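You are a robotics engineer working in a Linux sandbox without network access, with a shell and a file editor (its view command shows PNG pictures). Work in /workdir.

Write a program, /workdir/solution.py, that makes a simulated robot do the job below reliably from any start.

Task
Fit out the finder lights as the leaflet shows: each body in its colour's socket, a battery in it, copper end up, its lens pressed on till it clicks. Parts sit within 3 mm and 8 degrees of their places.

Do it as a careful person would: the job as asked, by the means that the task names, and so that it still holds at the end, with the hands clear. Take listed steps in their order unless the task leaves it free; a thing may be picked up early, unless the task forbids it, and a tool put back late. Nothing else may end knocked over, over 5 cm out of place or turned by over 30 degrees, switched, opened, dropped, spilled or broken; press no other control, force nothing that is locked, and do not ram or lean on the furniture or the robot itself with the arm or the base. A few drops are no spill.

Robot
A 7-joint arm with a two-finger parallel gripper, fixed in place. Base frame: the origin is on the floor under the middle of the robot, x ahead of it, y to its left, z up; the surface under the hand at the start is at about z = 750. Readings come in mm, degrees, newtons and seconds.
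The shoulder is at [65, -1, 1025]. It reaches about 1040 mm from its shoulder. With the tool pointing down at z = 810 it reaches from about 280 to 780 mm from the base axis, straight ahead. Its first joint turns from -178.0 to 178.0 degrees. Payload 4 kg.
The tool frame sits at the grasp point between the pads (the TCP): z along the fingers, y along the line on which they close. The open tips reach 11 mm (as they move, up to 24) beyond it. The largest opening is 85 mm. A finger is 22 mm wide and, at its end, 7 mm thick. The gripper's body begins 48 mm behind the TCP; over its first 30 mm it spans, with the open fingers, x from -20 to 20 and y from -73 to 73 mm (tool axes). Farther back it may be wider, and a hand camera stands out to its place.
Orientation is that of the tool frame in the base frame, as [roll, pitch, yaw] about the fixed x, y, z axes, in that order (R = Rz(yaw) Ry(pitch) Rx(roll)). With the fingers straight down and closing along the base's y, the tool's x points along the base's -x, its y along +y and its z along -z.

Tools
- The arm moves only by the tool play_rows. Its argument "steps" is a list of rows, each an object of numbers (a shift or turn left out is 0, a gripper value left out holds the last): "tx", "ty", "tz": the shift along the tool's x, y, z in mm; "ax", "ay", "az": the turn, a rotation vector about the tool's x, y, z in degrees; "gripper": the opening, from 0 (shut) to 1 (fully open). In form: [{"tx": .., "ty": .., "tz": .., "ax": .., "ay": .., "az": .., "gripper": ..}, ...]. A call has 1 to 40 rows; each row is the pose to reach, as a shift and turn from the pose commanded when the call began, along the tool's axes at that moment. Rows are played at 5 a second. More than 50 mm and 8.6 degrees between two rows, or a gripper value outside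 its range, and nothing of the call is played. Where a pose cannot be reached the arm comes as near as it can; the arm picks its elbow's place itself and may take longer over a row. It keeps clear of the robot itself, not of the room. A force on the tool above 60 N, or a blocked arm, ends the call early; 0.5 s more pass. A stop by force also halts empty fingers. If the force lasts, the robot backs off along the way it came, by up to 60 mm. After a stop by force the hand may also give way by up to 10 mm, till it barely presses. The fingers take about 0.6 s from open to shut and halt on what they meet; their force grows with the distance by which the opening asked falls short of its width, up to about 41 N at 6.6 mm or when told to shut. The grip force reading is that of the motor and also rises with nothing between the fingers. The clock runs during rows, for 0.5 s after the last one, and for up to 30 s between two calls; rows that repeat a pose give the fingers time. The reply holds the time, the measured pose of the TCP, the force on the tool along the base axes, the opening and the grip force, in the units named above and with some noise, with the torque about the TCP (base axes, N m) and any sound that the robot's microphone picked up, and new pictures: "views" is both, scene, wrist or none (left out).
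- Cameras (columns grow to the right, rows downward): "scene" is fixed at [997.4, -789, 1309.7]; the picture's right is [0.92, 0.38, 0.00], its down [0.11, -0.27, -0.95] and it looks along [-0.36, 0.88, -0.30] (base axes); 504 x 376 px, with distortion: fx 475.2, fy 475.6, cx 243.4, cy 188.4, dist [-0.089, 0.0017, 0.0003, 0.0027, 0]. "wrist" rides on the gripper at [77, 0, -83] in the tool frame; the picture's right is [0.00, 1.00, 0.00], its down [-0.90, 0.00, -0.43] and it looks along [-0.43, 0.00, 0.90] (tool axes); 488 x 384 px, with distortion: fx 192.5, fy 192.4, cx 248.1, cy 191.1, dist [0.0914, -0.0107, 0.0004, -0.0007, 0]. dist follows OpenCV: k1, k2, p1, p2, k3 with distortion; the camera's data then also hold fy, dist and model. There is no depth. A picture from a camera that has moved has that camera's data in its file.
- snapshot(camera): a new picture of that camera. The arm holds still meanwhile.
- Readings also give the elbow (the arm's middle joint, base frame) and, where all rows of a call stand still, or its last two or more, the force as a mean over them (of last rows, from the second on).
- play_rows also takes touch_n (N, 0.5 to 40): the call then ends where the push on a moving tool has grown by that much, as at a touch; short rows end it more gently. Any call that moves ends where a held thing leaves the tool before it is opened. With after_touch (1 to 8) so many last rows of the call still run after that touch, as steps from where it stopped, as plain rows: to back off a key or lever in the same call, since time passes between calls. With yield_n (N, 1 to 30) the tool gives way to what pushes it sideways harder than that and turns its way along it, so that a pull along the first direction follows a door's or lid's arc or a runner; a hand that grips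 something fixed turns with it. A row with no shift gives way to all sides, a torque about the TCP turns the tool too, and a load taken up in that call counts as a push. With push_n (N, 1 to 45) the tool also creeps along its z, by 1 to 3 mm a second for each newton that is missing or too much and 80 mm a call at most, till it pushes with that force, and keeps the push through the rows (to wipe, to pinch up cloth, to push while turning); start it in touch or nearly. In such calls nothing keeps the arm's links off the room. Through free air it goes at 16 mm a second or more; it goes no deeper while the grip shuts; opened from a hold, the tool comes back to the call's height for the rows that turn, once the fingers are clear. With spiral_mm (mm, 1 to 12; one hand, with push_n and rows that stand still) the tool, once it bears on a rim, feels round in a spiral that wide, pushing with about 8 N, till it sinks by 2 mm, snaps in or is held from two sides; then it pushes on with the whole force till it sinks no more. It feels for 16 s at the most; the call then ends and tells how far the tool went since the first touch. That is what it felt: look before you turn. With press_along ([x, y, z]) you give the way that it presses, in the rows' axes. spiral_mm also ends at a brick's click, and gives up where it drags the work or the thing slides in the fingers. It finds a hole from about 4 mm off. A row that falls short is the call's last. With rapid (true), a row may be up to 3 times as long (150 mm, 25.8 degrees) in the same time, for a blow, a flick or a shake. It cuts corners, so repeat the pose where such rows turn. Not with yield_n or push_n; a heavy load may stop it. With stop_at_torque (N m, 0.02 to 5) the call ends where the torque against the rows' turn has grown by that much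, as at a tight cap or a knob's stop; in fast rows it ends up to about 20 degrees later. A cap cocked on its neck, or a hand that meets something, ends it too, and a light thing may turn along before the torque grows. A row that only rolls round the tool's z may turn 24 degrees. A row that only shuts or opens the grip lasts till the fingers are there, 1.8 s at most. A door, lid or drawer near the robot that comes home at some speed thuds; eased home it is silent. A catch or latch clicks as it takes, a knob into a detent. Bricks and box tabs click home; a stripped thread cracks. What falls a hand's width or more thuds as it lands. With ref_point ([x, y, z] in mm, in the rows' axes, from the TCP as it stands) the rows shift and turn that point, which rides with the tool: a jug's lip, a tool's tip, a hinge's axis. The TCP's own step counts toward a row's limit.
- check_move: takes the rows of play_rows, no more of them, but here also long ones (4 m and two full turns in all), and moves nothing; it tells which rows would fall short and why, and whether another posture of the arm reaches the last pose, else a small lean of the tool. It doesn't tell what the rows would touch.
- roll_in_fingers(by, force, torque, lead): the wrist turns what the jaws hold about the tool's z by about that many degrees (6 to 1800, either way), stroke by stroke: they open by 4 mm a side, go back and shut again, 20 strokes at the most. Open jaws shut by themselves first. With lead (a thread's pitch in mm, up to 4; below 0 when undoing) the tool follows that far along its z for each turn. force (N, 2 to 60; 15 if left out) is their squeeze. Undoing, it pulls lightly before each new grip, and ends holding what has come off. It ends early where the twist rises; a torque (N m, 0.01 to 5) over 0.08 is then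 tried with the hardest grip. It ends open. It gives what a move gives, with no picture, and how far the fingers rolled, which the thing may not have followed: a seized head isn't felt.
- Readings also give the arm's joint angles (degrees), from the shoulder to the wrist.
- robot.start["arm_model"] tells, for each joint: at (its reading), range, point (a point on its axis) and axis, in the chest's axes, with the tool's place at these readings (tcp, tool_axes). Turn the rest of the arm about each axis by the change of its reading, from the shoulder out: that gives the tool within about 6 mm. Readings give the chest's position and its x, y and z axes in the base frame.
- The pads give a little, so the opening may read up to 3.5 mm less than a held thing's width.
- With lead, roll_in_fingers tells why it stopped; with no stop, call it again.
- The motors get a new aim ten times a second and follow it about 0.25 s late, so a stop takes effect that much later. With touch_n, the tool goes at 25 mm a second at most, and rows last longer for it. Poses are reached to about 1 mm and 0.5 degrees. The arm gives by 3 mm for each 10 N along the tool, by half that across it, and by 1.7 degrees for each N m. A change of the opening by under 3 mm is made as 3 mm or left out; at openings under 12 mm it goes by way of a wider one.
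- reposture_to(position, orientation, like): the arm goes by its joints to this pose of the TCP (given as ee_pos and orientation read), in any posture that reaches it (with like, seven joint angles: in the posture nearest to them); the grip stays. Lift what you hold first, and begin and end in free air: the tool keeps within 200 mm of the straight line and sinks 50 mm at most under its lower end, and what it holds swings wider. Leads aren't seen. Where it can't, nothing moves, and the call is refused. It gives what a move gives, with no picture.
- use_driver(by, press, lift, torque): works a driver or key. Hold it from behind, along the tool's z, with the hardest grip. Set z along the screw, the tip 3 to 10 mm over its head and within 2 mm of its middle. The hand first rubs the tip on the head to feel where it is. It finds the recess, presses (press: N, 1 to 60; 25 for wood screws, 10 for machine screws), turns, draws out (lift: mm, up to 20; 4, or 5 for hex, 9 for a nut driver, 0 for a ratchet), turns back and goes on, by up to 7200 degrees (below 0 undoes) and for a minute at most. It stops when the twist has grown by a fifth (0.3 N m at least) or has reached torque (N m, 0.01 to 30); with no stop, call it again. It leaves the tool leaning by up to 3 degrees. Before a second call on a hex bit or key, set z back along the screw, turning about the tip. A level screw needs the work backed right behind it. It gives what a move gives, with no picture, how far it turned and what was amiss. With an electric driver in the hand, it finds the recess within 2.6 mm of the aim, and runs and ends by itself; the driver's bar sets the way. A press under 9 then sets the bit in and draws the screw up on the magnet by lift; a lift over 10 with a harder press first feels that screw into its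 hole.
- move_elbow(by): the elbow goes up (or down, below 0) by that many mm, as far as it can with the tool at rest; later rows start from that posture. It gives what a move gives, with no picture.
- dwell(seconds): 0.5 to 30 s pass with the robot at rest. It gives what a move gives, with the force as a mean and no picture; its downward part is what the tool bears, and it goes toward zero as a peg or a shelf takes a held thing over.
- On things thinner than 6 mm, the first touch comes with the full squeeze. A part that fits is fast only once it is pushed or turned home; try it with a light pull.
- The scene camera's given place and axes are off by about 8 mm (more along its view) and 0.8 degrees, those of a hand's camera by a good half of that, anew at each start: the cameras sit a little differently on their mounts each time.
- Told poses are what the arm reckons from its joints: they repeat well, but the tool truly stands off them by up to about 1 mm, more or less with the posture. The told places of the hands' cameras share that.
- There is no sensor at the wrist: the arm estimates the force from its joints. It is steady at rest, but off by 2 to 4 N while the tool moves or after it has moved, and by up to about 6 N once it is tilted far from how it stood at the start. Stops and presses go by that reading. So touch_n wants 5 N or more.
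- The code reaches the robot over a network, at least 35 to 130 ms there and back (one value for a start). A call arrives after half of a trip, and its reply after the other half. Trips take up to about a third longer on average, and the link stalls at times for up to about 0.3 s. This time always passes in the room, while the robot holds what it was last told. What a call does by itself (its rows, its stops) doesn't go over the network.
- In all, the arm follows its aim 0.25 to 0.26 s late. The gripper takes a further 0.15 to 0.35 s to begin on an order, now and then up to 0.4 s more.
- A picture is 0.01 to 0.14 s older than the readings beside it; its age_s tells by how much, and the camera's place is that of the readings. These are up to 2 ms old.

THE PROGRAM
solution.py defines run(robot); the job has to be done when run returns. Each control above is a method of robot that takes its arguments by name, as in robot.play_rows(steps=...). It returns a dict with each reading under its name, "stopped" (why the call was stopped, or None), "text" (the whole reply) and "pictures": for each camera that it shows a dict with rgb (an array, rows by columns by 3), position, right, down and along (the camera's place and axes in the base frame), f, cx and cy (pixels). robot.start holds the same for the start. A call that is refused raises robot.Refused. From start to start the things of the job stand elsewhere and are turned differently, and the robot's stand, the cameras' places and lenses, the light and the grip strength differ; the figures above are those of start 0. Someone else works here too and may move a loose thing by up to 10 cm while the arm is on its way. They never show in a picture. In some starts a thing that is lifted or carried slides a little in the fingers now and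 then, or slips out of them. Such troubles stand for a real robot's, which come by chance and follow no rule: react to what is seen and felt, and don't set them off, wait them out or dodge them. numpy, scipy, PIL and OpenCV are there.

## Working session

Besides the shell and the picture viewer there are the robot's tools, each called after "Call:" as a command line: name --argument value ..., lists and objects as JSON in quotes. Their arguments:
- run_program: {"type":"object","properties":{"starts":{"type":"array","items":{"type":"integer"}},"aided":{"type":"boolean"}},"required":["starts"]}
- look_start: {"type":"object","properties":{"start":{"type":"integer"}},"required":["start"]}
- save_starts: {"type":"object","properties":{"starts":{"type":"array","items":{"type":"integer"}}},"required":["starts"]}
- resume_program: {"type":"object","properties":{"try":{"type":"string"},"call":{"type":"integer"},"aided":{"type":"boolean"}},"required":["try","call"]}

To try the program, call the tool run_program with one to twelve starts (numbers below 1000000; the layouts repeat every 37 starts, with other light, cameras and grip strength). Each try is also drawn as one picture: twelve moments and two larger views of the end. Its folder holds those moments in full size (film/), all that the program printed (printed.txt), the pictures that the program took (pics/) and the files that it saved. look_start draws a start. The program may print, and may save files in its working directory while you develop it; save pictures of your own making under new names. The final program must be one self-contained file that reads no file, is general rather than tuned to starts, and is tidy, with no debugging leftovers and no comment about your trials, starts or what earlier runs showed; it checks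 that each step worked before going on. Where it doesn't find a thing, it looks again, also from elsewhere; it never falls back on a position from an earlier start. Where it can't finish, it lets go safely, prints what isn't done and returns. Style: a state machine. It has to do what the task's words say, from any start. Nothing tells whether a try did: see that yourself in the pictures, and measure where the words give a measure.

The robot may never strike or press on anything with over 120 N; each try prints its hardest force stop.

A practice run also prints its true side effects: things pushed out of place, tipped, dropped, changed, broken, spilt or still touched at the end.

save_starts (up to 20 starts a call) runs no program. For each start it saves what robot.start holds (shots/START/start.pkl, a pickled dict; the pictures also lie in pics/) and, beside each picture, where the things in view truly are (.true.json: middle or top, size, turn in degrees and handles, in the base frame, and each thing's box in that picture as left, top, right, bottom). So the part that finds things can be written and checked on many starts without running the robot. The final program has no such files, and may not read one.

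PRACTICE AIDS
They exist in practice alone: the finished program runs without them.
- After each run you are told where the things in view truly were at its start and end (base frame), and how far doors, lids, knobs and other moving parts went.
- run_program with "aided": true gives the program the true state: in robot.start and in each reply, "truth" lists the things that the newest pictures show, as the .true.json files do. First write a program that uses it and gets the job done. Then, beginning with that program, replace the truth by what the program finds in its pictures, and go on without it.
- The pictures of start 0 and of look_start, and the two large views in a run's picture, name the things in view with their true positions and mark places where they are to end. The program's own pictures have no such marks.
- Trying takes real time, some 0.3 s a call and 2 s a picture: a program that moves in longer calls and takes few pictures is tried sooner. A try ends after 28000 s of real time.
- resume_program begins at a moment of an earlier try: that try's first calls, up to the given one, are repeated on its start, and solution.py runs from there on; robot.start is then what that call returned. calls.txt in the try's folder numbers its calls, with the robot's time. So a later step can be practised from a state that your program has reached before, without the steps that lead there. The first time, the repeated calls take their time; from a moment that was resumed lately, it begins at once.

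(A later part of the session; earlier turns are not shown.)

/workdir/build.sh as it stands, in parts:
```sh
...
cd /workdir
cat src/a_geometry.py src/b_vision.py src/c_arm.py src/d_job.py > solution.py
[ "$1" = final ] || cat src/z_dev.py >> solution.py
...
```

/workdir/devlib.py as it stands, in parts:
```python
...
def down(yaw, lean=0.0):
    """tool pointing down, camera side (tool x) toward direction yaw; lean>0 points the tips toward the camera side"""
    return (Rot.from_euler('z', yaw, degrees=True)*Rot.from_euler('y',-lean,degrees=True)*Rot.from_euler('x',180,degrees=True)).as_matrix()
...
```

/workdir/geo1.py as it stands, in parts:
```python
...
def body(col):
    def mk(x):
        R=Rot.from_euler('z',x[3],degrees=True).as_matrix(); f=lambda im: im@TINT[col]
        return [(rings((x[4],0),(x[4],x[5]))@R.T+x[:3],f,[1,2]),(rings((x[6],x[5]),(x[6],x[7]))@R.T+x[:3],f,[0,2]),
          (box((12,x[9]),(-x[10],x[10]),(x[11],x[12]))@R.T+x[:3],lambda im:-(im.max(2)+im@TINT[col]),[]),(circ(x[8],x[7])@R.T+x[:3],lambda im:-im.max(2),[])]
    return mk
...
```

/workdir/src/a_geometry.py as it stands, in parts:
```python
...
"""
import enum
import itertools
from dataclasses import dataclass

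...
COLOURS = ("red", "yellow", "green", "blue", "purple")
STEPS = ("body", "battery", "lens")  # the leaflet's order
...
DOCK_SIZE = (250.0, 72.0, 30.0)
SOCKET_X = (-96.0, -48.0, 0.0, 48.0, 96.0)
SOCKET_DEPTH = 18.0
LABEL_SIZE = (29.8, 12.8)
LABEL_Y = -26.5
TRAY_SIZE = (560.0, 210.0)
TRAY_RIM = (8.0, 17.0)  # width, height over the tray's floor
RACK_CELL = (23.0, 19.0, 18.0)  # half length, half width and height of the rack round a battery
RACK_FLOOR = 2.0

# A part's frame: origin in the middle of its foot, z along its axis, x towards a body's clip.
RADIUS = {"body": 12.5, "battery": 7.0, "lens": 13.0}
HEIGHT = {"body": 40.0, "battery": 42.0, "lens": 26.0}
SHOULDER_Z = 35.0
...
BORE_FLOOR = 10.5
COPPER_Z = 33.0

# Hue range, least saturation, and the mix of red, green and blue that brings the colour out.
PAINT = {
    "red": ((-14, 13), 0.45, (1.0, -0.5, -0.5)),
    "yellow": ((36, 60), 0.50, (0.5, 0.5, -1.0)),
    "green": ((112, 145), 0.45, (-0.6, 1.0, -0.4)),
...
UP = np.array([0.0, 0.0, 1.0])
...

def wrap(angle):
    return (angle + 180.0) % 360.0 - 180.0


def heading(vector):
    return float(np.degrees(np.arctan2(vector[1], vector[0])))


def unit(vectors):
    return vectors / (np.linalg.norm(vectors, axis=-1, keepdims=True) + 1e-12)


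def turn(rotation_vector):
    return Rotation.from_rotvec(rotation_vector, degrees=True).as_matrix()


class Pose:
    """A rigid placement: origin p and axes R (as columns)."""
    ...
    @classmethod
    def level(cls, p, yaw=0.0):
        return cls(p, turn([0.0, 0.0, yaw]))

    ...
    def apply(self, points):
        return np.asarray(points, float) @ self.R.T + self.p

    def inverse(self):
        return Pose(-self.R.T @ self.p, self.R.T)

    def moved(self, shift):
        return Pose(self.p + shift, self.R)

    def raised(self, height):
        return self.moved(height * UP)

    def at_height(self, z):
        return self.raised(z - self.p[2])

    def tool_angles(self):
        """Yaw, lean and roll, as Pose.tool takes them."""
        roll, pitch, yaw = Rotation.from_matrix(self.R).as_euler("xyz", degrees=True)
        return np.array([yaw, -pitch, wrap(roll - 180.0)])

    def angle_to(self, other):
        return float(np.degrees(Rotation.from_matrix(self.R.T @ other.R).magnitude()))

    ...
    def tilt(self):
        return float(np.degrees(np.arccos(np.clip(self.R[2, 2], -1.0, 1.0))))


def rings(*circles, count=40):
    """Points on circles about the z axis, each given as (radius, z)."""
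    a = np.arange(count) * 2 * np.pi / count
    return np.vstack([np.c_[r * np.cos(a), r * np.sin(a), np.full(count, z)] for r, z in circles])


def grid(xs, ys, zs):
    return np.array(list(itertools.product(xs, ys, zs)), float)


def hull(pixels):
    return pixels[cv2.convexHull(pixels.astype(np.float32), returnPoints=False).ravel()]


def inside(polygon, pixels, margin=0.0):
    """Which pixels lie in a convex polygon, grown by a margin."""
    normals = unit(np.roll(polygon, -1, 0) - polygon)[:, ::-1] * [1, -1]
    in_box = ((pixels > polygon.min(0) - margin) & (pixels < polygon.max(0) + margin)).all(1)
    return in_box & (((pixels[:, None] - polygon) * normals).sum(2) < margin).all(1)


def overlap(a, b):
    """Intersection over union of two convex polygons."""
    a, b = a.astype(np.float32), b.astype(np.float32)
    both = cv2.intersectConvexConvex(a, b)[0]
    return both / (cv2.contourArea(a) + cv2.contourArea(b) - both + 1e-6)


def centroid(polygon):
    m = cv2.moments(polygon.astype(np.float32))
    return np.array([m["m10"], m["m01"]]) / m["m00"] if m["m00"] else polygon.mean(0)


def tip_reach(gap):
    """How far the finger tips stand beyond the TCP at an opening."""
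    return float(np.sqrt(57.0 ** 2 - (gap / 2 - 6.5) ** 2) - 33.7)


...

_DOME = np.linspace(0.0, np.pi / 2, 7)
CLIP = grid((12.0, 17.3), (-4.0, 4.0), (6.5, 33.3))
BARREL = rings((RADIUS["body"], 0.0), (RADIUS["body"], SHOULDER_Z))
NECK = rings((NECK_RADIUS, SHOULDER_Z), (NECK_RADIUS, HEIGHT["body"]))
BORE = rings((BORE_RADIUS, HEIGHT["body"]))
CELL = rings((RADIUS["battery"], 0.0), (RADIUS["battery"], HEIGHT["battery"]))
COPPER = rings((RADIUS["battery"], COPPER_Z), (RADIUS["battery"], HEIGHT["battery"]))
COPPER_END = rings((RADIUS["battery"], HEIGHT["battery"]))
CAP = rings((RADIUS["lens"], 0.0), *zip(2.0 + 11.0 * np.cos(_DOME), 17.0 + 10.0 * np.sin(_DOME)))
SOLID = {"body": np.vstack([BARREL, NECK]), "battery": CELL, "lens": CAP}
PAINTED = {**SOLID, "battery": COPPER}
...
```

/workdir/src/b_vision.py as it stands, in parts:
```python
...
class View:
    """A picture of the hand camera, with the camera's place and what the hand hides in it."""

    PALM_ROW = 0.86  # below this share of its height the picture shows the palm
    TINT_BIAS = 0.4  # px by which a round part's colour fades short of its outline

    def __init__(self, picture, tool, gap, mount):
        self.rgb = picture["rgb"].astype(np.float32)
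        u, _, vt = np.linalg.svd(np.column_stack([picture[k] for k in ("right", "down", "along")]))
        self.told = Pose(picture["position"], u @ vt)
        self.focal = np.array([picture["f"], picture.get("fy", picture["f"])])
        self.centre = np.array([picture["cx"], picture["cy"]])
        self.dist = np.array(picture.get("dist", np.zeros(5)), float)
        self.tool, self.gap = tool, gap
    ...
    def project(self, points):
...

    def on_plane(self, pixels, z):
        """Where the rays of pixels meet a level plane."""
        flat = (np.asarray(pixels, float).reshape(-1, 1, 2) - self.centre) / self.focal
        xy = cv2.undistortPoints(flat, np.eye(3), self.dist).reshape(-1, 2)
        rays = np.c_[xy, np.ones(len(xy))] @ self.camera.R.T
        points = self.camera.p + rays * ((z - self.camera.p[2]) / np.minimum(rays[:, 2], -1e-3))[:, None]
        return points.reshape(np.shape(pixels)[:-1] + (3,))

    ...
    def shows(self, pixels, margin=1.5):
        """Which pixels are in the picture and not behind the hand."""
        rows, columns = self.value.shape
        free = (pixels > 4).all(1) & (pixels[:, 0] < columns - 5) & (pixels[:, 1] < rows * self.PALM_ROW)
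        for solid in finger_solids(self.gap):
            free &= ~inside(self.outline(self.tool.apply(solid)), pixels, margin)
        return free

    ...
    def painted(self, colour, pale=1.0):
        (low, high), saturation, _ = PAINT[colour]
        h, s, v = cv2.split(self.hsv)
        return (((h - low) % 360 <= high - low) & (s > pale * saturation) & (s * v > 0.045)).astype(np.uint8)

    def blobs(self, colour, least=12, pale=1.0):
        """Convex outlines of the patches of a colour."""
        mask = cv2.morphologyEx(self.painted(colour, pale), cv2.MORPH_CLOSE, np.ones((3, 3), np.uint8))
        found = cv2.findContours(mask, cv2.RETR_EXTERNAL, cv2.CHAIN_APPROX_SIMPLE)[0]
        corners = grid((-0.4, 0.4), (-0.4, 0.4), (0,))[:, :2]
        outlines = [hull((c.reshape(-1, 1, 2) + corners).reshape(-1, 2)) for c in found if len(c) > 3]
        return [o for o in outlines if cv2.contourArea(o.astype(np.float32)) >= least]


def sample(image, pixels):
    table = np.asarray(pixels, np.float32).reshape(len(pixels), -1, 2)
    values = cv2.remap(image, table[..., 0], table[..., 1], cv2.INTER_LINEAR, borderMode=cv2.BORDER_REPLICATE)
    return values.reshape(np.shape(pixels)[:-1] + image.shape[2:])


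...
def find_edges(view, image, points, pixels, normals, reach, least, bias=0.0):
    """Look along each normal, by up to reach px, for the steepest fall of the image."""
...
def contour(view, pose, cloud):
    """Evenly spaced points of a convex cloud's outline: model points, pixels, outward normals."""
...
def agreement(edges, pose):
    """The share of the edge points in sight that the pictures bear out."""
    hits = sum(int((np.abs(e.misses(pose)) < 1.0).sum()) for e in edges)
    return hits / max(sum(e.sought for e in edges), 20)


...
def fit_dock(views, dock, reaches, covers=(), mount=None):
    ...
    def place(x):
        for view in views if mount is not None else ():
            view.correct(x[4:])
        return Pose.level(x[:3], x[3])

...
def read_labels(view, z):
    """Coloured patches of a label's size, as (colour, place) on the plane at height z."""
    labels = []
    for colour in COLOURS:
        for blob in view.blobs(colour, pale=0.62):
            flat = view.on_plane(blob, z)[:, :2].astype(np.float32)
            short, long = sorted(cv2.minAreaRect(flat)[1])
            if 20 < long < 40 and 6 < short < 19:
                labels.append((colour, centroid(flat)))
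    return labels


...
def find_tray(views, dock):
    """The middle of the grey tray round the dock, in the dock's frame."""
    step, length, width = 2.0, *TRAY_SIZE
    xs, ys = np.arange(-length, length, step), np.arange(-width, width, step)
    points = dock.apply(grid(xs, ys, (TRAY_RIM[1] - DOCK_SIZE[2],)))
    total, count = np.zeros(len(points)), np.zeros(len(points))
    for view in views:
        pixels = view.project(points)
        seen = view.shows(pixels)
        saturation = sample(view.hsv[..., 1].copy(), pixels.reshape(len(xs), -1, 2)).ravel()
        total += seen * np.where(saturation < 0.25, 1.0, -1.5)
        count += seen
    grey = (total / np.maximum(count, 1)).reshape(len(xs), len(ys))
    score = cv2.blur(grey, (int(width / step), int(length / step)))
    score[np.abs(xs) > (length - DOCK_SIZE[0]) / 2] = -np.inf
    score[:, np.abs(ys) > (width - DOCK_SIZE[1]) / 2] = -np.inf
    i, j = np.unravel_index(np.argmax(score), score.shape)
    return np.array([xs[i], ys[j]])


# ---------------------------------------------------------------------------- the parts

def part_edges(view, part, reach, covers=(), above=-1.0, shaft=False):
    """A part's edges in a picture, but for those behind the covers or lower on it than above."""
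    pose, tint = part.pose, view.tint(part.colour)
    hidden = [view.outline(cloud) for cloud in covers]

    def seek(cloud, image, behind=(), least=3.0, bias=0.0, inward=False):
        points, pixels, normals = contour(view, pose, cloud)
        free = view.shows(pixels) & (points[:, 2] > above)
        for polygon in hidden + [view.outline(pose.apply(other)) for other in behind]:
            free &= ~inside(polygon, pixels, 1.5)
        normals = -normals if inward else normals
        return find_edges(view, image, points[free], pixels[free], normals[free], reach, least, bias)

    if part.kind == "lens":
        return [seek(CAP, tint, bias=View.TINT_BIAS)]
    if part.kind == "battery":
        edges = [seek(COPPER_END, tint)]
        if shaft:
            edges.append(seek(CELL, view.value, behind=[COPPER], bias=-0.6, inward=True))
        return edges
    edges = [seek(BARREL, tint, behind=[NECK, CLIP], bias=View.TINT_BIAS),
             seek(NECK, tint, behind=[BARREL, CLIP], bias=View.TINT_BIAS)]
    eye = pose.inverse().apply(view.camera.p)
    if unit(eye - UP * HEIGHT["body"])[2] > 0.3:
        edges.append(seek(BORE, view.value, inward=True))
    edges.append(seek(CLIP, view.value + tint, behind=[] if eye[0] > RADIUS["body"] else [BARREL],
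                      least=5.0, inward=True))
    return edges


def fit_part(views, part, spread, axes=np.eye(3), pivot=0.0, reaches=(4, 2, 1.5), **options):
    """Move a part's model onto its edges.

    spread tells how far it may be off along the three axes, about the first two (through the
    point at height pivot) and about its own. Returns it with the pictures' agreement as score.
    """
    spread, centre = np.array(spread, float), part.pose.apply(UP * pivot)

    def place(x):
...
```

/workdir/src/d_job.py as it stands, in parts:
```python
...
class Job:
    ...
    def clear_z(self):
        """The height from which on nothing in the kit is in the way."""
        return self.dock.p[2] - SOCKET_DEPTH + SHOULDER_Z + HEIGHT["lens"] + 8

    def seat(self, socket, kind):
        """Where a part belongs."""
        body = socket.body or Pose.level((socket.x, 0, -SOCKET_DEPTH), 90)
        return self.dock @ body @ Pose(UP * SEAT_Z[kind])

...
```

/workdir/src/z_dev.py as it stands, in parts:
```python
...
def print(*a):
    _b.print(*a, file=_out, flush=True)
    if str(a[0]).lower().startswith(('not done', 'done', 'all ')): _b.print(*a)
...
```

```bash
cd /workdir && mkdir -p old && cp -r src old/src_v2 && python3 - <<'E'
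import re
p='src/a_geometry.py'; s=open(p).read()
s=s.replace('''TRAY_SIZE = (560.0, 210.0)
TRAY_RIM = (8.0, 17.0)  # width, height over the tray's floor
RACK_CELL = (23.0, 19.0, 18.0)  # half length, half width and height of the rack round a battery
RACK_FLOOR = 2.0
''','''
# The tray's frame: origin in the middle of its floor, axes like the dock's.
TRAY_SIZE = (560.0, 210.0)
TRAY_FLOOR = 4.0  # over the table
TRAY_RIM = (8.0, 17.0)  # width, height
RACK_SIZE = (222.0, 38.0, 18.0)
RACK_Y = -62.0
RACK_FLOOR = 2.0
''')
s=s.replace('''COPPER_Z = 33.0
''','''COPPER_Z = 33.0
SEAT_Z = {"body": 0.0, "battery": BORE_FLOOR, "lens": SHOULDER_Z}  # of a fitted part's foot over the body's
SEAT_DEPTH = {"body": SOCKET_DEPTH, "battery": HEIGHT["body"] - BORE_FLOOR, "lens": HEIGHT["body"] - SHOULDER_Z}
''')
s=s.replace('"yellow": ((36, 60)','"yellow": ((33, 60)')
s=s.replace('''def turn(rotation_vector):''','''def angle(a, b):
    return float(np.degrees(np.arccos(np.clip(unit(a) @ unit(b), -1.0, 1.0))))


def level(vector):
    """The horizontal direction of a vector."""
    return unit(vector * [1, 1, 0])


def turn(rotation_vector):''')
s=s.replace("def wrap(angle):\n    return (angle + 180.0)","def wrap(degrees):\n    return (degrees + 180.0)")
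s=s.replace("def level(cls, p, yaw=0.0):","def upright(cls, p, yaw=0.0):")
s=s.replace('''        return float(np.degrees(np.arccos(np.clip(self.R[2, 2], -1.0, 1.0))))
''','''        return angle(self.R[:, 2], UP)
''')
s=s.replace('''    def tool_angles(self):''','''    def turned(self, rotation_vector, centre):
        rotation = turn(rotation_vector)
        return Pose(centre + rotation @ (self.p - centre), rotation @ self.R)

    def tool_angles(self):''')
s=s.replace('''def hull(pixels):''','''def box(size, middle=(0.0, 0.0, 0.0)):
    """The corners of a box."""
    return grid(*[(-side / 2, side / 2) for side in size]) + middle


def to_box(points, corners):
    """The distances of points from a box along the axes."""
    return np.linalg.norm(np.maximum(np.maximum(corners.min(0) - points, points - corners.max(0)), 0), axis=-1)


def hull(pixels):''')
s=s.replace('''_DOME = np.linspace''','''@functools.lru_cache
def hand_points(gap):
    """Points on the fingers, the palm, the wrist and its cameras, in the tool's frame."""
    y, tip = gap / 2, tip_reach(gap)
    half = np.vstack([grid((-11, 0, 11), (y, y + 7), tip - np.arange(0, 37, 12)),
                      grid((-8, 8), (y + 13,), tip - np.arange(8, 33, 12)),
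                      grid((-19, 0, 19), y + np.arange(2, 39, 12), (tip - 42, tip - 56)),
                      grid((-20, 0, 20), np.arange(0, 67, 11), (-48, -63)),
                      grid(np.arange(50, 101, 12.5), (0, 11, 22), (-72, -95)),
                      grid((60, 80), (0, 22, 44), (-120, -145))])
    wrist = rings(*[(40.0 if z > -110 else 47.0, z) for z in range(-78, -220, -14)], count=20)
    return np.vstack([half, half * [1, -1, 1], wrist])


_DOME = np.linspace''')
s=s.replace("import enum\n","import collections\nimport enum\nimport functools\n").replace("from dataclasses import dataclass","from dataclasses import dataclass, replace")
i=s.index('SOLID = {')
s=s[:i]+'''SOLID = {"body": np.vstack([BARREL, NECK, CLIP]), "battery": CELL, "lens": CAP}
PAINTED = {"body": np.vstack([BARREL, NECK]), "battery": COPPER, "lens": CAP}


@dataclass(eq=False)
class Part:
    kind: str
    colour: str
    pose: Pose
    score: float = 0.0  # how well the pictures bear it out
    sure: bool = False  # whether its posture is known well enough for a grasp

    @property
    def name(self):
        return self.kind if self.kind == "battery" else f"{self.colour} {self.kind}"

    @property
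    def middle(self):
        return self.pose.apply(UP * HEIGHT[self.kind] / 2)

    @property
    def axis(self):
        return self.pose.R[:, 2]

    @property
    def cloud(self):
        return self.pose.apply(SOLID[self.kind])

    @property
    def paint(self):
        return self.pose.apply(PAINTED[self.kind])

    def at(self, pose):
        return replace(self, pose=pose)

    def distance(self, other):
        return float(np.linalg.norm(self.middle - other.middle))


'''
open(p,'w').write(s)

p='src/b_vision.py'; s=open(p).read()
s=s.replace('Pose.level(','Pose.upright(')
s=s.replace('''    TINT_BIAS = 0.4  # px by which a round part's colour fades short of its outline
''','')
s=s.replace('''    def on_plane(self, pixels, z):
        """Where the rays of pixels meet a level plane."""
        flat = (np.asarray(pixels, float).reshape(-1, 1, 2) - self.centre) / self.focal
        xy = cv2.undistortPoints(flat, np.eye(3), self.dist).reshape(-1, 2)
        rays = np.c_[xy, np.ones(len(xy))] @ self.camera.R.T
''','''    def rays(self, pixels):
        flat = (np.asarray(pixels, float).reshape(-1, 1, 2) - self.centre) / self.focal
        xy = cv2.undistortPoints(flat, np.eye(3), self.dist).reshape(-1, 2)
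        return unit(np.c_[xy, np.ones(len(xy))]) @ self.camera.R.T

    def on_plane(self, pixels, z):
        """Where the rays of pixels meet a level plane."""
        rays = self.rays(pixels)
''')
s=s.replace('''    def blobs(self, colour, least=12, pale=1.0):
        """Convex outlines of the patches of a colour."""
        mask = cv2.morphologyEx(self.painted(colour, pale), cv2.MORPH_CLOSE, np.ones((3, 3), np.uint8))
''','''    def blobs(self, colour, known=(), least=20, pale=1.0):
        """Convex outlines of the patches of a colour, leaving out the known things' clouds."""
        mask = cv2.morphologyEx(self.painted(colour, pale), cv2.MORPH_CLOSE, np.ones((3, 3), np.uint8))
        for cloud in known:
            outline = self.outline(cloud).round().astype(np.int32)
            cv2.fillConvexPoly(mask, outline, 0)
            cv2.polylines(mask, [outline], True, 0, 3)
''')
s=s.replace("view.blobs(colour, pale=0.62)","view.blobs(colour, least=12, pale=0.62)")
s=s.replace('''    """The middle of the grey tray round the dock, in the dock's frame."""''','''    """The pose of the grey tray round the dock."""''')
s=s.replace("    return np.array([xs[i], ys[j]])\n","    return dock @ Pose([xs[i], ys[j], -DOCK_SIZE[2]])\n")
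i=s.index('# ---------------------------------------------------------------------------- the parts')
s=s[:i]+'''# ---------------------------------------------------------------------------- the parts

# How far a part may be off in a fit: along three axes, about them, and about its own.
ON_GROUND = (5, 5, 0.2, 0.1, 0.1, 10, 10)
ANYWHERE = (4, 4, 4, 15, 15, 15, 10)
IN_HAND = (2, 0.5, 2, 0.5, 3, 0.5, 3)
IN_SEAT = (0.5, 0.5, 3, 1, 1, 0, 3)


def part_edges(view, part, reach, covers=(), above=-1.0, shaft=False):
    """A part's edges in a picture, but for those behind the covers or lower on it than above."""
    pose, tint = part.pose, view.tint(part.colour)
    hidden = [view.outline(cloud) for cloud in covers]
    eye = pose.inverse().apply(view.camera.p)
    from_top = unit(eye - UP * HEIGHT[part.kind])[2]

    def seek(cloud, image, behind=(), least=3.0, bias=0.0, inward=False):
        points, pixels, normals = contour(view, pose, cloud)
        free = view.shows(pixels) & (points[:, 2] > above)
        for polygon in hidden + [view.outline(pose.apply(other)) for other in behind]:
            free &= ~inside(polygon, pixels, 1.5)
        normals = -normals if inward else normals
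        return find_edges(view, image, points[free], pixels[free], normals[free], reach, least, bias)

    # A round part's colour fades a little short of its outline: hence the biases, in px.
    if part.kind == "lens":
        return [seek(CAP, tint, bias=0.2)]
    if part.kind == "battery":
        edges = [seek(COPPER_END if from_top > 0.45 else COPPER, tint, bias=0.1)]
        if shaft:
            edges.append(seek(CELL, view.value, behind=[COPPER], bias=-0.6, inward=True))
        return edges
    edges = [seek(BARREL, tint, behind=[NECK, CLIP], bias=0.3), seek(NECK, tint, behind=[BARREL, CLIP], bias=0.3)]
    if from_top > 0.3:
        edges.append(seek(BORE, view.value, inward=True))
    if eye[0] > RADIUS["body"] and abs(heading(eye)) < 65:  # from the side, the clip merges with its shadow
        edges.append(seek(CLIP, view.value + tint, least=5.0, inward=True))
    return edges


def fit_part(views, part, spread, axes=np.eye(3), pivot=None, reaches=(4, 2, 1.5), **options):
    """Move a part's model onto its edges; its score is the pictures' agreement.

    The spread is along the given axes, and about them through the pivot (or the part's middle).
    """
    pivot = part.middle if pivot is None else pivot

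    def place(x):
        x = x * spread
        tipping = axes @ x[3:6]
        tipping -= part.axis * (tipping @ part.axis)
        spin = Pose.upright((0, 0, 0), x[6] if part.kind == "body" else 0.0)
        return part.pose.turned(tipping, pivot).moved(axes @ x[:3]) @ spin

    def misses(x):
        pose = place(x)
        errors = np.concatenate([e.misses(pose) for e in edges])
        scale = max(0.4, reach / 4)
        return np.r_[np.sign(errors) * scale * np.sqrt(np.log1p((errors / scale) ** 2)), x]

    x = np.zeros(len(spread))
    for reach in reaches:
        edges = [e for view in views for e in part_edges(view, part.at(place(x)), reach, **options)]
        x = least_squares(misses, x, method="lm", max_nfev=200).x
    return replace(part, pose=place(x), score=agreement(edges, place(x)))


def match_blob(view, blob, part):
    """Slide a part over its plane till it covers a blob; its score is their overlap."""
    z = part.paint[:, 2].mean()
    goal = view.on_plane(centroid(blob), z)
    part = part.at(part.pose.moved(goal - part.paint.mean(0)))
    part = part.at(part.pose.moved(goal - view.on_plane(centroid(view.outline(part.paint)), z)))
    return replace(part, score=overlap(blob, view.outline(part.paint)))


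def blackness(view, part, pixels):
    """From 1 where a picture is much darker than round the part, to -1 where it is as light or coloured."""
    around = sample(view.value, view.project(part.middle + rings((30.0, 0.0))))
    light = sample(view.value, pixels) + 2 * np.abs(sample(view.tint(part.colour), pixels))
    return np.clip(2.5 - 4.0 * light / (np.percentile(around, 60) + 1), -1, 1)


def find_clip(views, body):
    """Turn a body about its axis till its clip lies on what is black in the pictures."""
    heights = np.linspace(12, 32, 6)
    faces = [(grid((17.3,), (-2.5, 0, 2.5), heights), (1, 0, 0)),
             (grid((14, 16), (4,), heights), (0, 1, 0)), (grid((14, 16), (-4,), heights), (0, -1, 0)),
             (grid((14, 16), (-2.5, 0, 2.5), (33.3,)), (0, 0, 1))]
    points = np.vstack([p for p, _ in faces])
    normals = np.vstack([np.tile(n, (len(p), 1)) for p, n in faces])
    poses = [body.pose @ Pose.upright((0, 0, 0), a) for a in range(0, 360, 5)]
    scores = np.zeros(len(poses))
    for view in views:
        pixels = np.vstack([view.project(pose.apply(points)) for pose in poses])
        sight = np.array([unit(pose.inverse().apply(view.camera.p) - points) for pose in poses])
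        on_barrel = inside(view.outline(body.pose.apply(BARREL)), pixels, -1.0).reshape(len(poses), -1)
        weights = np.maximum((sight * normals).sum(2), 0) * np.where(on_barrel, 4.0 * (sight[..., 0] > 0), 1.0)
        scores += (weights * (view.shows(pixels) * blackness(view, body, pixels)).reshape(len(poses), -1)).sum(1)
    return body.at(poses[int(np.argmax(scores))])


def triangulate(sightings):
    """The point nearest to the rays through blobs, each given with its view."""
    across = [np.eye(3) - np.outer(ray, ray) for ray in (view.rays(centroid(blob))[0] for view, blob in sightings)]
    return np.linalg.lstsq(sum(across), sum(a @ view.camera.p for a, (view, _) in zip(across, sightings)), rcond=None)[0]


def postures(sightings, part):
    """The part standing, upside down and lying every way where the blobs are, the likeliest first."""
    centre, found = triangulate(sightings), []
    for yaw, tilt in [(0, 0), (0, 180)] + [(yaw, 90) for yaw in range(0, 360, 20)]:
        guess = part.at(Pose(centre, turn([0, 0, yaw]) @ turn([0, tilt, 0])))
        for _ in range(2):
            seen_at = triangulate([(view, view.outline(guess.paint)) for view, _ in sightings])
            guess = guess.at(guess.pose.moved(centre - seen_at))
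        score = np.mean([overlap(blob, view.outline(guess.paint)) for view, blob in sightings])
        if part.kind == "battery":
            shaft = guess.pose.apply(grid((0,), (0,), range(3, 28, 3)))
            score *= 0.75 + 0.25 * np.mean([blackness(view, guess, view.project(shaft)) for view, _ in sightings])
        found.append(replace(guess, score=score))
    return sorted(found, key=lambda guess: -guess.score)


'''
open(p,'w').write(s)
E
cat > src/c_kit.py <<'E'
# ---------------------------------------------------------------------------- what is where

@dataclass(eq=False)
class Socket:
    colour: str
    x: float
    filled: int = 0  # how many of the leaflet's steps are done in it
    trouble: str = ""  # why its light was given up


class Kit:
    """The dock and what is fitted in it, the tray, and the loose parts."""

    def __init__(self, dock, colours):
        self.dock = dock
        self.sockets = [Socket(colour, x) for colour, x in zip(colours, SOCKET_X)]
        self.tray = None
        self.loose = []

    @property
    def floor(self):
        return self.dock.p[2] - DOCK_SIZE[2]

    @property
    def clear_z(self):
        """The height from which on nothing in the kit is in the way."""
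        tops = [part.cloud[:, 2].max() for part in self.loose + self.fitted()]
        return max(tops + [self.dock.p[2] - SOCKET_DEPTH + HEIGHT["body"]]) + 10

    def seated(self, socket, kind):
        """A part of a socket's light, where it belongs."""
        pose = self.dock @ Pose.upright((socket.x, 0, SEAT_Z[kind] - SOCKET_DEPTH), 90)
        return Part(kind, "copper" if kind == "battery" else socket.colour, pose)

    def fitted(self):
        return [self.seated(socket, kind) for socket in self.sockets for kind in STEPS[:socket.filled]]

    def wanted(self):
        """The parts that are still to be fitted."""
        return [self.seated(socket, kind) for socket in self.sockets if not socket.trouble
                for kind in STEPS[socket.filled:]]

    def missing(self):
        """The wanted parts whose place is not known, one of each name."""
        lacking = collections.Counter(p.name for p in self.wanted()) - collections.Counter(p.name for p in self.loose)
        return list({part.name: part for part in self.wanted() if part.name in lacking}.values())

    def label(self, socket):
        return self.dock.apply(box((*LABEL_SIZE, 0), (socket.x, LABEL_Y, 0)))

    def known(self, colour, others=()):
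        """The clouds of the labels, the fitted parts and some others that pass for a colour."""
        alike = ("yellow", "copper") if colour in ("yellow", "copper") else (colour,)
        return ([self.label(socket) for socket in self.sockets if socket.colour in alike]
                + [part.paint for part in self.fitted() + list(others) if part.colour in alike])

    def on_tray(self, points):
        return (np.abs(self.tray.inverse().apply(points)[..., :2]) < np.array(TRAY_SIZE) / 2).all(-1)

    def ground(self, point):
        """The height of what a part standing at a point stands on."""
        in_dock, in_tray = self.dock.inverse().apply(point)[:2], self.tray.inverse().apply(point)[:2]
        if any(np.linalg.norm(in_dock - [x, 0]) < 6 for x in SOCKET_X):
            return self.dock.p[2] - SOCKET_DEPTH
        if (np.abs(in_dock) < np.array(DOCK_SIZE[:2]) / 2).all():
            return self.dock.p[2]
        if (np.abs(in_tray - [0, RACK_Y]) < np.array(RACK_SIZE[:2]) / 2).all():
            return self.floor + RACK_FLOOR
        return self.floor if self.on_tray(point) else self.floor - TRAY_FLOOR

    def clearance(self, points, but=None):
        """How near some points come to the things that stand on the tray's floor."""
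        in_tray = self.tray.inverse().apply(points)
        beyond = (np.abs(in_tray[:, :2]) - np.array(TRAY_SIZE) / 2).max(1)
        distances = [np.maximum(np.abs(beyond + TRAY_RIM[0] / 2) - TRAY_RIM[0] / 2, in_tray[:, 2] - TRAY_RIM[1]),
                     to_box(in_tray, box(RACK_SIZE, (0, RACK_Y, RACK_SIZE[2] / 2))),
                     to_box(self.dock.inverse().apply(points), box(DOCK_SIZE, -UP * DOCK_SIZE[2] / 2))]
        for part in self.loose + self.fitted():
            if part is not but:
                local, half = part.pose.inverse().apply(points), HEIGHT[part.kind] / 2
                distances.append(np.maximum(np.linalg.norm(local[:, :2], axis=1) - RADIUS[part.kind],
                                            np.abs(local[:, 2] - half) - half))
                if part.kind == "body":
                    distances.append(to_box(local, CLIP))
        return float(np.min(distances))

    def forget(self, part):
        self.loose = [other for other in self.loose if other is not part]

    # ------------------------------------------------------------------ finding parts

    def standing_parts(self, view):
        """Every reading of a picture's blobs as wanted parts that stand on the tray."""
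        found = []
        for part in {part.name: part for part in self.wanted()}.values():
            part = part.at(Pose(UP * (self.floor + RACK_FLOOR * (part.kind == "battery"))))
            for blob in view.blobs(part.colour, self.known(part.colour)):
                guess = match_blob(view, blob, part)
                if guess.score > 0.6 and self.on_tray(guess.pose.p) and view.shows(blob, 0.0).mean() > 0.85:
                    fit = fit_part([view], find_clip([view], guess) if part.kind == "body" else guess, ON_GROUND)
                    found.append(replace(fit, score=fit.score * guess.score))
        return [part for part in found if part.score > 0.42]

    def take_stock(self, views):
        """List the standing parts: one body and one lens of a colour, each in its own place."""
        def apart(a, b):
            return a is None or b is None or a.distance(b) > 20

        found, parts = [part for view in views for part in self.standing_parts(view)], []
        for colour in COLOURS:
            rivals = [[None] + [p for p in found if p.name == f"{colour} {kind}"] for kind in ("body", "lens")]
            pairs = [[p for p in pair if p] for pair in itertools.product(*rivals) if apart(*pair)]
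            parts += max(pairs, key=lambda pair: sum(p.score for p in pair))
        for battery in sorted((p for p in found if p.kind == "battery"), key=lambda p: -p.score):
            if all(apart(battery, other) for other in parts):
                parts.append(battery)
        for part in parts:
            part.sure = part.kind != "body" and part.score > 0.7 and abs(self.ground(part.pose.p) - part.pose.p[2]) < 1
        self.loose = parts

    def leads(self, views):
        """Guesses at the missing parts, from patches of their colours that nothing else accounts for."""
        leads = []
        for part in self.missing():
            ranked = []
            for view in views:
                for blob in view.blobs(part.colour, self.known(part.colour, self.loose), least=12):
                    guess = match_blob(view, blob, part.at(Pose(UP * (self.floor + 10 - PAINTED[part.kind][:, 2].mean()))))
                    if guess.score > 0.2 and view.shows(blob, 0.0).mean() > 0.5:
                        saturation = sample(view.hsv, (blob + centroid(blob)) / 2)[:, 1].mean()
                        ranked.append((self.on_tray(guess.pose.p) + saturation + guess.score / 4, guess))
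            picked = []
            for _, guess in sorted(ranked, key=lambda entry: -entry[0]):
                if all(guess.distance(other) > 30 for other in picked):
                    picked.append(guess)
            leads += picked[:3]
        return leads

    def settle(self, part):
        """Make a part that is nearly upright, flat or on the ground exactly so. Also tells if it is all that."""
        square = False
        for axis in (UP, -UP, level(part.axis)):
            if angle(part.axis, axis) < 10 and not square:
                rotation = unit(np.cross(part.axis, axis)) * angle(part.axis, axis)
                part, square = part.at(part.pose.turned(rotation, part.middle)), True
        height = part.cloud[:, 2].min() - self.ground(part.middle)
        return (part.at(part.pose.raised(-height)), square) if height < 4 else (part, False)

    def measure(self, views, guess):
        """Find a part in any posture near a guess, from several pictures. Returns None if it is not there."""
        others = [part for part in self.loose if part is not guess]
        sightings = []
        for view in views:
            expected = view.project(guess.paint.mean(0))
            near = [(view, blob) for blob in view.blobs(guess.colour, self.known(guess.colour, others), least=12)
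                    if np.linalg.norm(centroid(blob) - expected) < 60]
            sightings += sorted(near, key=lambda sighting: -match_blob(*sighting, guess).score)[:1]
        if len(sightings) < 2:
            return None
        options = dict(covers=[p.cloud for p in others + self.fitted() if p.distance(guess) > 20], shaft=True)
        found = []
        for part in postures(sightings, guess)[:4]:
            part = fit_part(views, find_clip(views, part) if part.kind == "body" else part, ANYWHERE, **options)
            part, resting = self.settle(part)
            part = find_clip(views, part) if part.kind == "body" else part
            part = fit_part(views, part, ON_GROUND if resting else ANYWHERE, **options)
            cover = np.mean([overlap(blob, view.outline(part.paint)) for view, blob in sightings])
            found.append(replace(part, score=part.score * cover * (1.0 if resting else 0.85), sure=True))
        best = max(found, key=lambda part: part.score)
        return best if best.score > 0.3 else None

    def find_again(self, view, part):
        """Find a loose part anew in one picture, taking it to have kept its posture."""
        others = [other for other in self.loose if other is not part]
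        guesses = [match_blob(view, blob, part) for blob in view.blobs(part.colour, self.known(part.colour, others))]
        guesses = [guess for guess in guesses if guess.score > 0.45]
        if not guesses:
            return None
        guess = max(guesses, key=lambda guess: guess.score - guess.distance(part) / 200)
        fit = fit_part([view], part if guess.distance(part) < 3 else guess, ON_GROUND[:6] + (2,), shaft=part.pose.tilt > 30)
        return fit if fit.score > 0.45 else None

    def is_seated(self, view, part):
        """Whether a picture shows a part on top of its light, fully down."""
        socket = next(s for s in self.sockets if self.seated(s, part.kind).distance(part) < 5)
        above = {"body": SOCKET_DEPTH + 2, "battery": COPPER_Z + 3, "lens": 1}[part.kind]
        fit = fit_part([view], part, IN_SEAT, covers=[self.label(socket)], above=above)
        print("  seated", part.name, (fit.pose.p - part.pose.p).round(1), round(fit.score, 2))
        return fit.score > 0.4 and fit.distance(part) < 5


E
cat > src/d_arm.py <<'E'
# ---------------------------------------------------------------------------- the arm

class Stopped(Exception):
    """A move ended before its goal."""


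class Arm:
    """Moves in the base frame, on top of the robot's relative rows."""

    ROWS_PER_CALL = 20
    WRIST_TURN = 150.0  # how far the camera may be turned from facing away from the robot
    WRIST_BEND = 110.0

    def __init__(self, robot):
        self.robot = robot
        self.reply = robot.start
        self.aim = self.pose
        self.unreached = []
        model = robot.start["arm_model"]
        joints = np.array(model["point"], float)
        self.shoulder = np.array(robot.start["chest position"]) + [joints[0, 0], joints[0, 1], joints[1, 2]]
        self.upper_arm = float(np.linalg.norm(joints[3] - joints[1]))
        self.forearm = float(np.linalg.norm(joints[5] - joints[3]))
        self.hand_length = float(np.linalg.norm(model["tcp"] - joints[5]))

    @property
    def pose(self):
        orientation = Rotation.from_euler("xyz", self.reply["orientation"], degrees=True)
        return Pose(self.reply["ee_pos"], orientation.as_matrix())

    @property
    def gap(self):
        return self.reply["finger_gap"]

    def bearing(self, point):
        return heading(point - self.shoulder)

    def wrist(self, pose):
        return pose.apply(-self.hand_length * UP)

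    def wrist_turn(self, pose):
        return wrap(pose.yaw - self.bearing(self.wrist(pose)))

    def reaches(self, pose):
        """Whether the arm gets to a pose with its elbow up."""
        reach = self.wrist(pose) - self.shoulder
        length, way = np.linalg.norm(reach), unit(reach)
        if not 0.4 < length / (self.upper_arm + self.forearm) < 0.985:
            return False
        along = (self.upper_arm ** 2 - self.forearm ** 2 + length ** 2) / (2 * length)
        elbow = along * way + np.sqrt(self.upper_arm ** 2 - along ** 2) * unit(UP - way[2] * way)
        return (angle(reach - elbow, pose.R[:, 2]) < self.WRIST_BEND and abs(self.wrist_turn(pose)) < self.WRIST_TURN
                and not any(np.linalg.norm(pose.p - other.p) < 30 and pose.angle_to(other) < 12 for other in self.unreached))

    def line(self, start, goal, step, ease=True):
        """Poses from start to goal; the hand turns the way that keeps the last joint in range."""
        a, b = start.tool_angles(), goal.tool_angles()
        last_joint = self.reply["joint angles"][6]
        wound = self.wrist_turn(start)
        if abs(wound) > self.WRIST_TURN:
            wound = last_joint + wrap(wound - last_joint)
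        swing = wrap(self.bearing(self.wrist(goal)) - self.bearing(self.wrist(start)))
        change = np.r_[self.wrist_turn(goal) - wound + swing, b[1:] - a[1:]]
        count = max(np.linalg.norm(goal.p - start.p) / step, np.linalg.norm(change) / 7.5)
        speeds = np.ones(max(int(np.ceil(count)), 1))
        if ease and count > 1:
            speeds = np.r_[0.4, speeds, 0.4]
        return [Pose.tool(start.p + share * (goal.p - start.p), *(a + share * change))
                for share in np.cumsum(speeds) / speeds.sum()]

    def play(self, poses, gap=None, **options):
        """Play one call's rows, and keep track of the pose that the robot now aims for."""
        start, back, rows = self.aim, self.aim.inverse(), []
        for pose in poses:
            relative = back @ pose
            values = np.r_[relative.p, Rotation.from_matrix(relative.R).as_rotvec(degrees=True)]
            rows.append(dict(zip(("tx", "ty", "tz", "ax", "ay", "az"), values.round(4).tolist())))
            if gap is not None:
                rows[-1]["gripper"] = min(gap / 85.0, 1.0)
        try:
            self.reply = self.robot.play_rows(steps=rows, **options)
        except self.robot.Refused as refusal:
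            raise Stopped(str(refusal)) from refusal
        self.aim = poses[-1]
        if self.reply["stopped"]:
            way = unit(self.aim.p - start.p)
            self.aim = Pose(start.p + way * (way @ (self.pose.p - start.p)), self.aim.R)
            if np.linalg.norm(self.aim.p - self.pose.p) > 4 or self.aim.angle_to(self.pose) > 2:
                self.aim = self.pose
        return self.reply["stopped"]

    def follow(self, goals, gap=None, step=42.0):
        """Go through free air by way of some poses."""
        poses = []
        for goal in goals:
            poses += self.line(poses[-1] if poses else self.aim, goal, step)
        poses.append(poses[-1])
        for chunk in np.array_split(np.arange(len(poses)), -(-len(poses) // self.ROWS_PER_CALL)):
            why = self.play([poses[i] for i in chunk], gap)
            if why:
                raise Stopped(why)
            miss = np.linalg.norm(self.pose.p - self.aim.p)
            if miss > 15 or self.pose.angle_to(self.aim) > 5:
                self.aim = self.pose
                self.unreached.append(goals[-1])
                raise Stopped("the arm fell short of its goal")
        gain = 1.0 if miss > 2 else 0.2
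        error = Rotation.from_matrix(self.pose.R @ self.aim.R.T).as_rotvec(degrees=True)
        self.aim = Pose(self.aim.p + gain * (self.pose.p - self.aim.p), turn(gain * error) @ self.aim.R)

    def travel(self, goal, clear_z, gap=None, step=42.0):
        """Go to a pose, keeping the TCP at least at clear_z while it moves sideways."""
        stops = [self.aim.at_height(clear_z)] if self.aim.p[2] < clear_z - 1 else []
        if goal.p[2] < clear_z - 1:
            stops.append(goal.at_height(clear_z))
        self.follow(stops + [goal], gap, step)

    def rise(self, z):
        """Go straight up to a height, unless the TCP is there already."""
        if self.aim.p[2] < z:
            self.follow([self.aim.at_height(z)], step=30)

    def feel(self, goal, force, step):
        """Go straight on till the goal or a touch. Returns how far the TCP still is over the goal."""
        step = max(step, np.linalg.norm(goal.p - self.aim.p) / 38)
        self.play(self.line(self.aim, goal, step, ease=False) + [goal], touch_n=force)
        return self.pose.p[2] - goal.p[2]

    def grip(self, gap):
        self.play([self.aim], gap)

    def heard_click(self):
        return any(line.startswith("heard") and ("snap" in line or "click" in line)
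                   for line in self.reply["text"].lower().splitlines())


E
cat > src/e_plan.py <<'E'
# ---------------------------------------------------------------------------- grasps

@dataclass
class Grasp:
    tool: Pose  # in the part's frame
    width: float
    opening: int
    for_seat: bool = False  # whether it can bring the part straight to its seat


def finger_tips(gap):
    return grid((-11, 11), (0,), (tip_reach(gap),))


def pinch(part, height, yaw, lean, depth, play=14, aside=0.0):
    """A grasp at a height on a part's axis, with the finger tips reaching depth below that point."""
    tool, point = Pose.tool((0, 0, 0), yaw, lean), part.pose.apply(UP * height)
    across = (part.cloud - point) @ tool.R[:, 1]
    width = float(np.ptp(across))
    tool = tool.moved(point + aside * level(tool.R[:, 0]) - tool.apply([0, -across.min() - width / 2, tip_reach(width) - 7]))
    tool = tool.raised(point[2] - depth - tool.apply(finger_tips(width))[:, 2].min())
    return Grasp(part.pose.inverse() @ tool, width, round(width + play))


class Planner:
    """Chooses grasps and free spots that the arm reaches and where the hand has room."""

    TIP_HEIGHT = {"body": 21.5, "battery": 31.0, "lens": 3.5}  # of the finger tips over the foot, for fitting
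    GRIP_HEIGHT = {"body": 24.0, "battery": 28.0, "lens": 14.5}  # of the pads over the foot, for moving
    LEANS = range(-30, 66, 5)
    STAND_OFF = 40.0

    def __init__(self, arm, kit):
        self.arm, self.kit = arm, kit

    def over(self, tool, held):
        """The tool's pose, at the height where the part that it holds clears the kit."""
        return tool.raised(self.kit.clear_z - tool.apply(held.cloud)[:, 2].min())

    def stand_off(self, tool, held):
        """A pose from which the camera sees both the held part and its seat."""
        return self.over(tool, held).moved(-self.STAND_OFF * level(tool.R[:, 0]))

    def reaches(self, tool, held):
        return self.arm.reaches(tool) and self.arm.reaches(self.over(tool, held))

    @staticmethod
    def placing(seat, held):
        """The tool's pose that brings a held part to its seat."""
        tool = held.pose.inverse()
        return seat.pose @ Pose.upright((0, 0, 0), 0 if held.kind == "body" else -tool.yaw) @ tool

    def best(self, part, options):
        """Of (cost, grasp) pairs, the best grasp within reach, counting a lack of room as a cost."""
        best, least = None, np.inf
        for cost, grasp in sorted(options, key=lambda option: option[0]):
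            tool = part.pose @ grasp.tool
            if cost < least and self.reaches(tool, part.at(grasp.tool.inverse())):
                points = tool.apply(hand_points(grasp.opening))
                room = self.kit.clearance(points, but=part)
                cost += 4 * max(7 - room, 0)
                if room > 0.5 and cost < least and points[:, 2].min() > self.kit.ground(part.middle) - RACK_FLOOR:
                    best, least = grasp, cost
        return best

    def to_seat(self, part, seat):
        """The grasp with which a standing part goes straight to its seat, if there is one."""
        if part.pose.tilt > 3:
            return None
        if part.kind == "body":
            yaws = [(part.pose.yaw + back + off, abs(off) / 3 + back / 9) for back in (0, 180) for off in range(-20, 21, 10)]
            yaws += [(part.pose.yaw + side, 14) for side in (-90, 90)]
        else:
            yaws = [(seat.pose.yaw + off, abs(off) / 30) for off in range(-180, 180, 15)]
        options = []
        for (yaw, cost), lean, play in itertools.product(yaws, range(0, 36, 5), (14, 8)):
            grasp = replace(pinch(part, self.TIP_HEIGHT[part.kind] + 7, yaw, lean, 7, play), for_seat=True)
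            held = part.at(grasp.tool.inverse())
            if self.reaches(self.placing(seat, held), held):
                options.append((cost + lean / 2 + 2.5 * (14 - play), grasp))
        return self.best(part, options)

    def resting_leans(self, held):
        """The leans at which a held part can be set down, as (rank, lean): standing, lying, upside down."""
        standing = heading([-held.axis[2], held.axis[0]])
        if abs(held.axis[1]) > 0.7:
            return [(1, 0.0)]
        leans = [(rank, wrap(standing + off)) for rank, off in ((0, 0), (1, 90), (1, -90), (2, 180))]
        return [(rank, lean) for rank, lean in leans if self.LEANS[0] - 5 < lean < self.LEANS[-1] + 5]

    def to_rest(self, part):
        """The grasp with which a part is best brought to a free spot, if there is one."""
        vertical, height = abs(part.axis[2]) > 0.995, self.GRIP_HEIGHT[part.kind]
        depth = min(11.0, part.pose.apply(UP * height)[2] - self.kit.ground(part.middle) - 1.5)
        yaws = part.pose.yaw + np.arange(0, 360, 90 if part.kind == "body" else 15) if vertical else heading(part.axis) + np.array([0, 180])
        grasps = [pinch(part, height, yaw, lean, depth, play) for yaw in yaws for lean in self.LEANS for play in (14, 8)]
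        if abs(part.axis[2]) < 0.2:
            grasps += [pinch(part, HEIGHT[part.kind] / 2, heading(part.axis) + side, lean, depth, 10, aside)
                       for side in (-90, 90) for lean in (0, 15, 30) for aside in (0, -6, 6)]
        options = []
        for grasp in grasps:
            rank, rest_lean = self.resting_leans(part.at(grasp.tool.inverse()))[0]
            tool = part.pose @ grasp.tool
            steepness = max(abs(rest_lean - 17.5), abs(tool.tool_angles()[1] - 17.5))
            options.append((100 * rank + steepness / 5 + abs(self.arm.wrist_turn(tool)) / 30 - (grasp.opening - grasp.width), grasp))
        return self.best(part, options)

    def plan(self, part, seat):
        return self.to_seat(part, seat) or self.to_rest(part)

    def resting(self, held, gap):
        """The tool's pose that sets a held part down on a free spot of the tray, if there is one."""
        kit, here = self.kit, self.arm.pose.p
        half = np.array(TRAY_SIZE) / 2 - 30
        spots = kit.tray.apply(grid(np.arange(-half[0], half[0] + 1, 12.5), np.arange(-half[1], half[1] + 1, 12.5), (0,)))
        room = np.array([kit.clearance(spot + rings((6.0, 10.0), count=8)) for spot in spots]) + 6
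        choices = [(np.linalg.norm(spot - here) / 20 + abs(swing) / 6 + 2 * max(40 - free, 0), spot, swing)
                   for spot, free in zip(spots, room) if free > 24 for swing in range(-135, 136, 15)]
        choices.sort(key=lambda choice: choice[0])
        for (_, lean), (_, spot, swing) in itertools.product(self.resting_leans(held), choices):
            tool = Pose.tool((0, 0, 0), self.arm.bearing(spot) + swing, lean)
            tool = tool.moved(spot - tool.apply(held.middle))
            tool = tool.raised(kit.floor - tool.apply(held.cloud)[:, 2].min())
            if (self.reaches(tool, held) and self.arm.reaches(tool.at_height(kit.clear_z + 55))
                    and kit.clearance(tool.apply(np.vstack([held.cloud, hand_points(round(gap) + 10)]))) > 6):
                return tool
        return None


E
git init -q 2>/dev/null; ls src
```

```text
a_geometry.py
b_vision.py
c_arm.py
c_kit.py
d_arm.py
d_job.py
e_plan.py
z_dev.py
```

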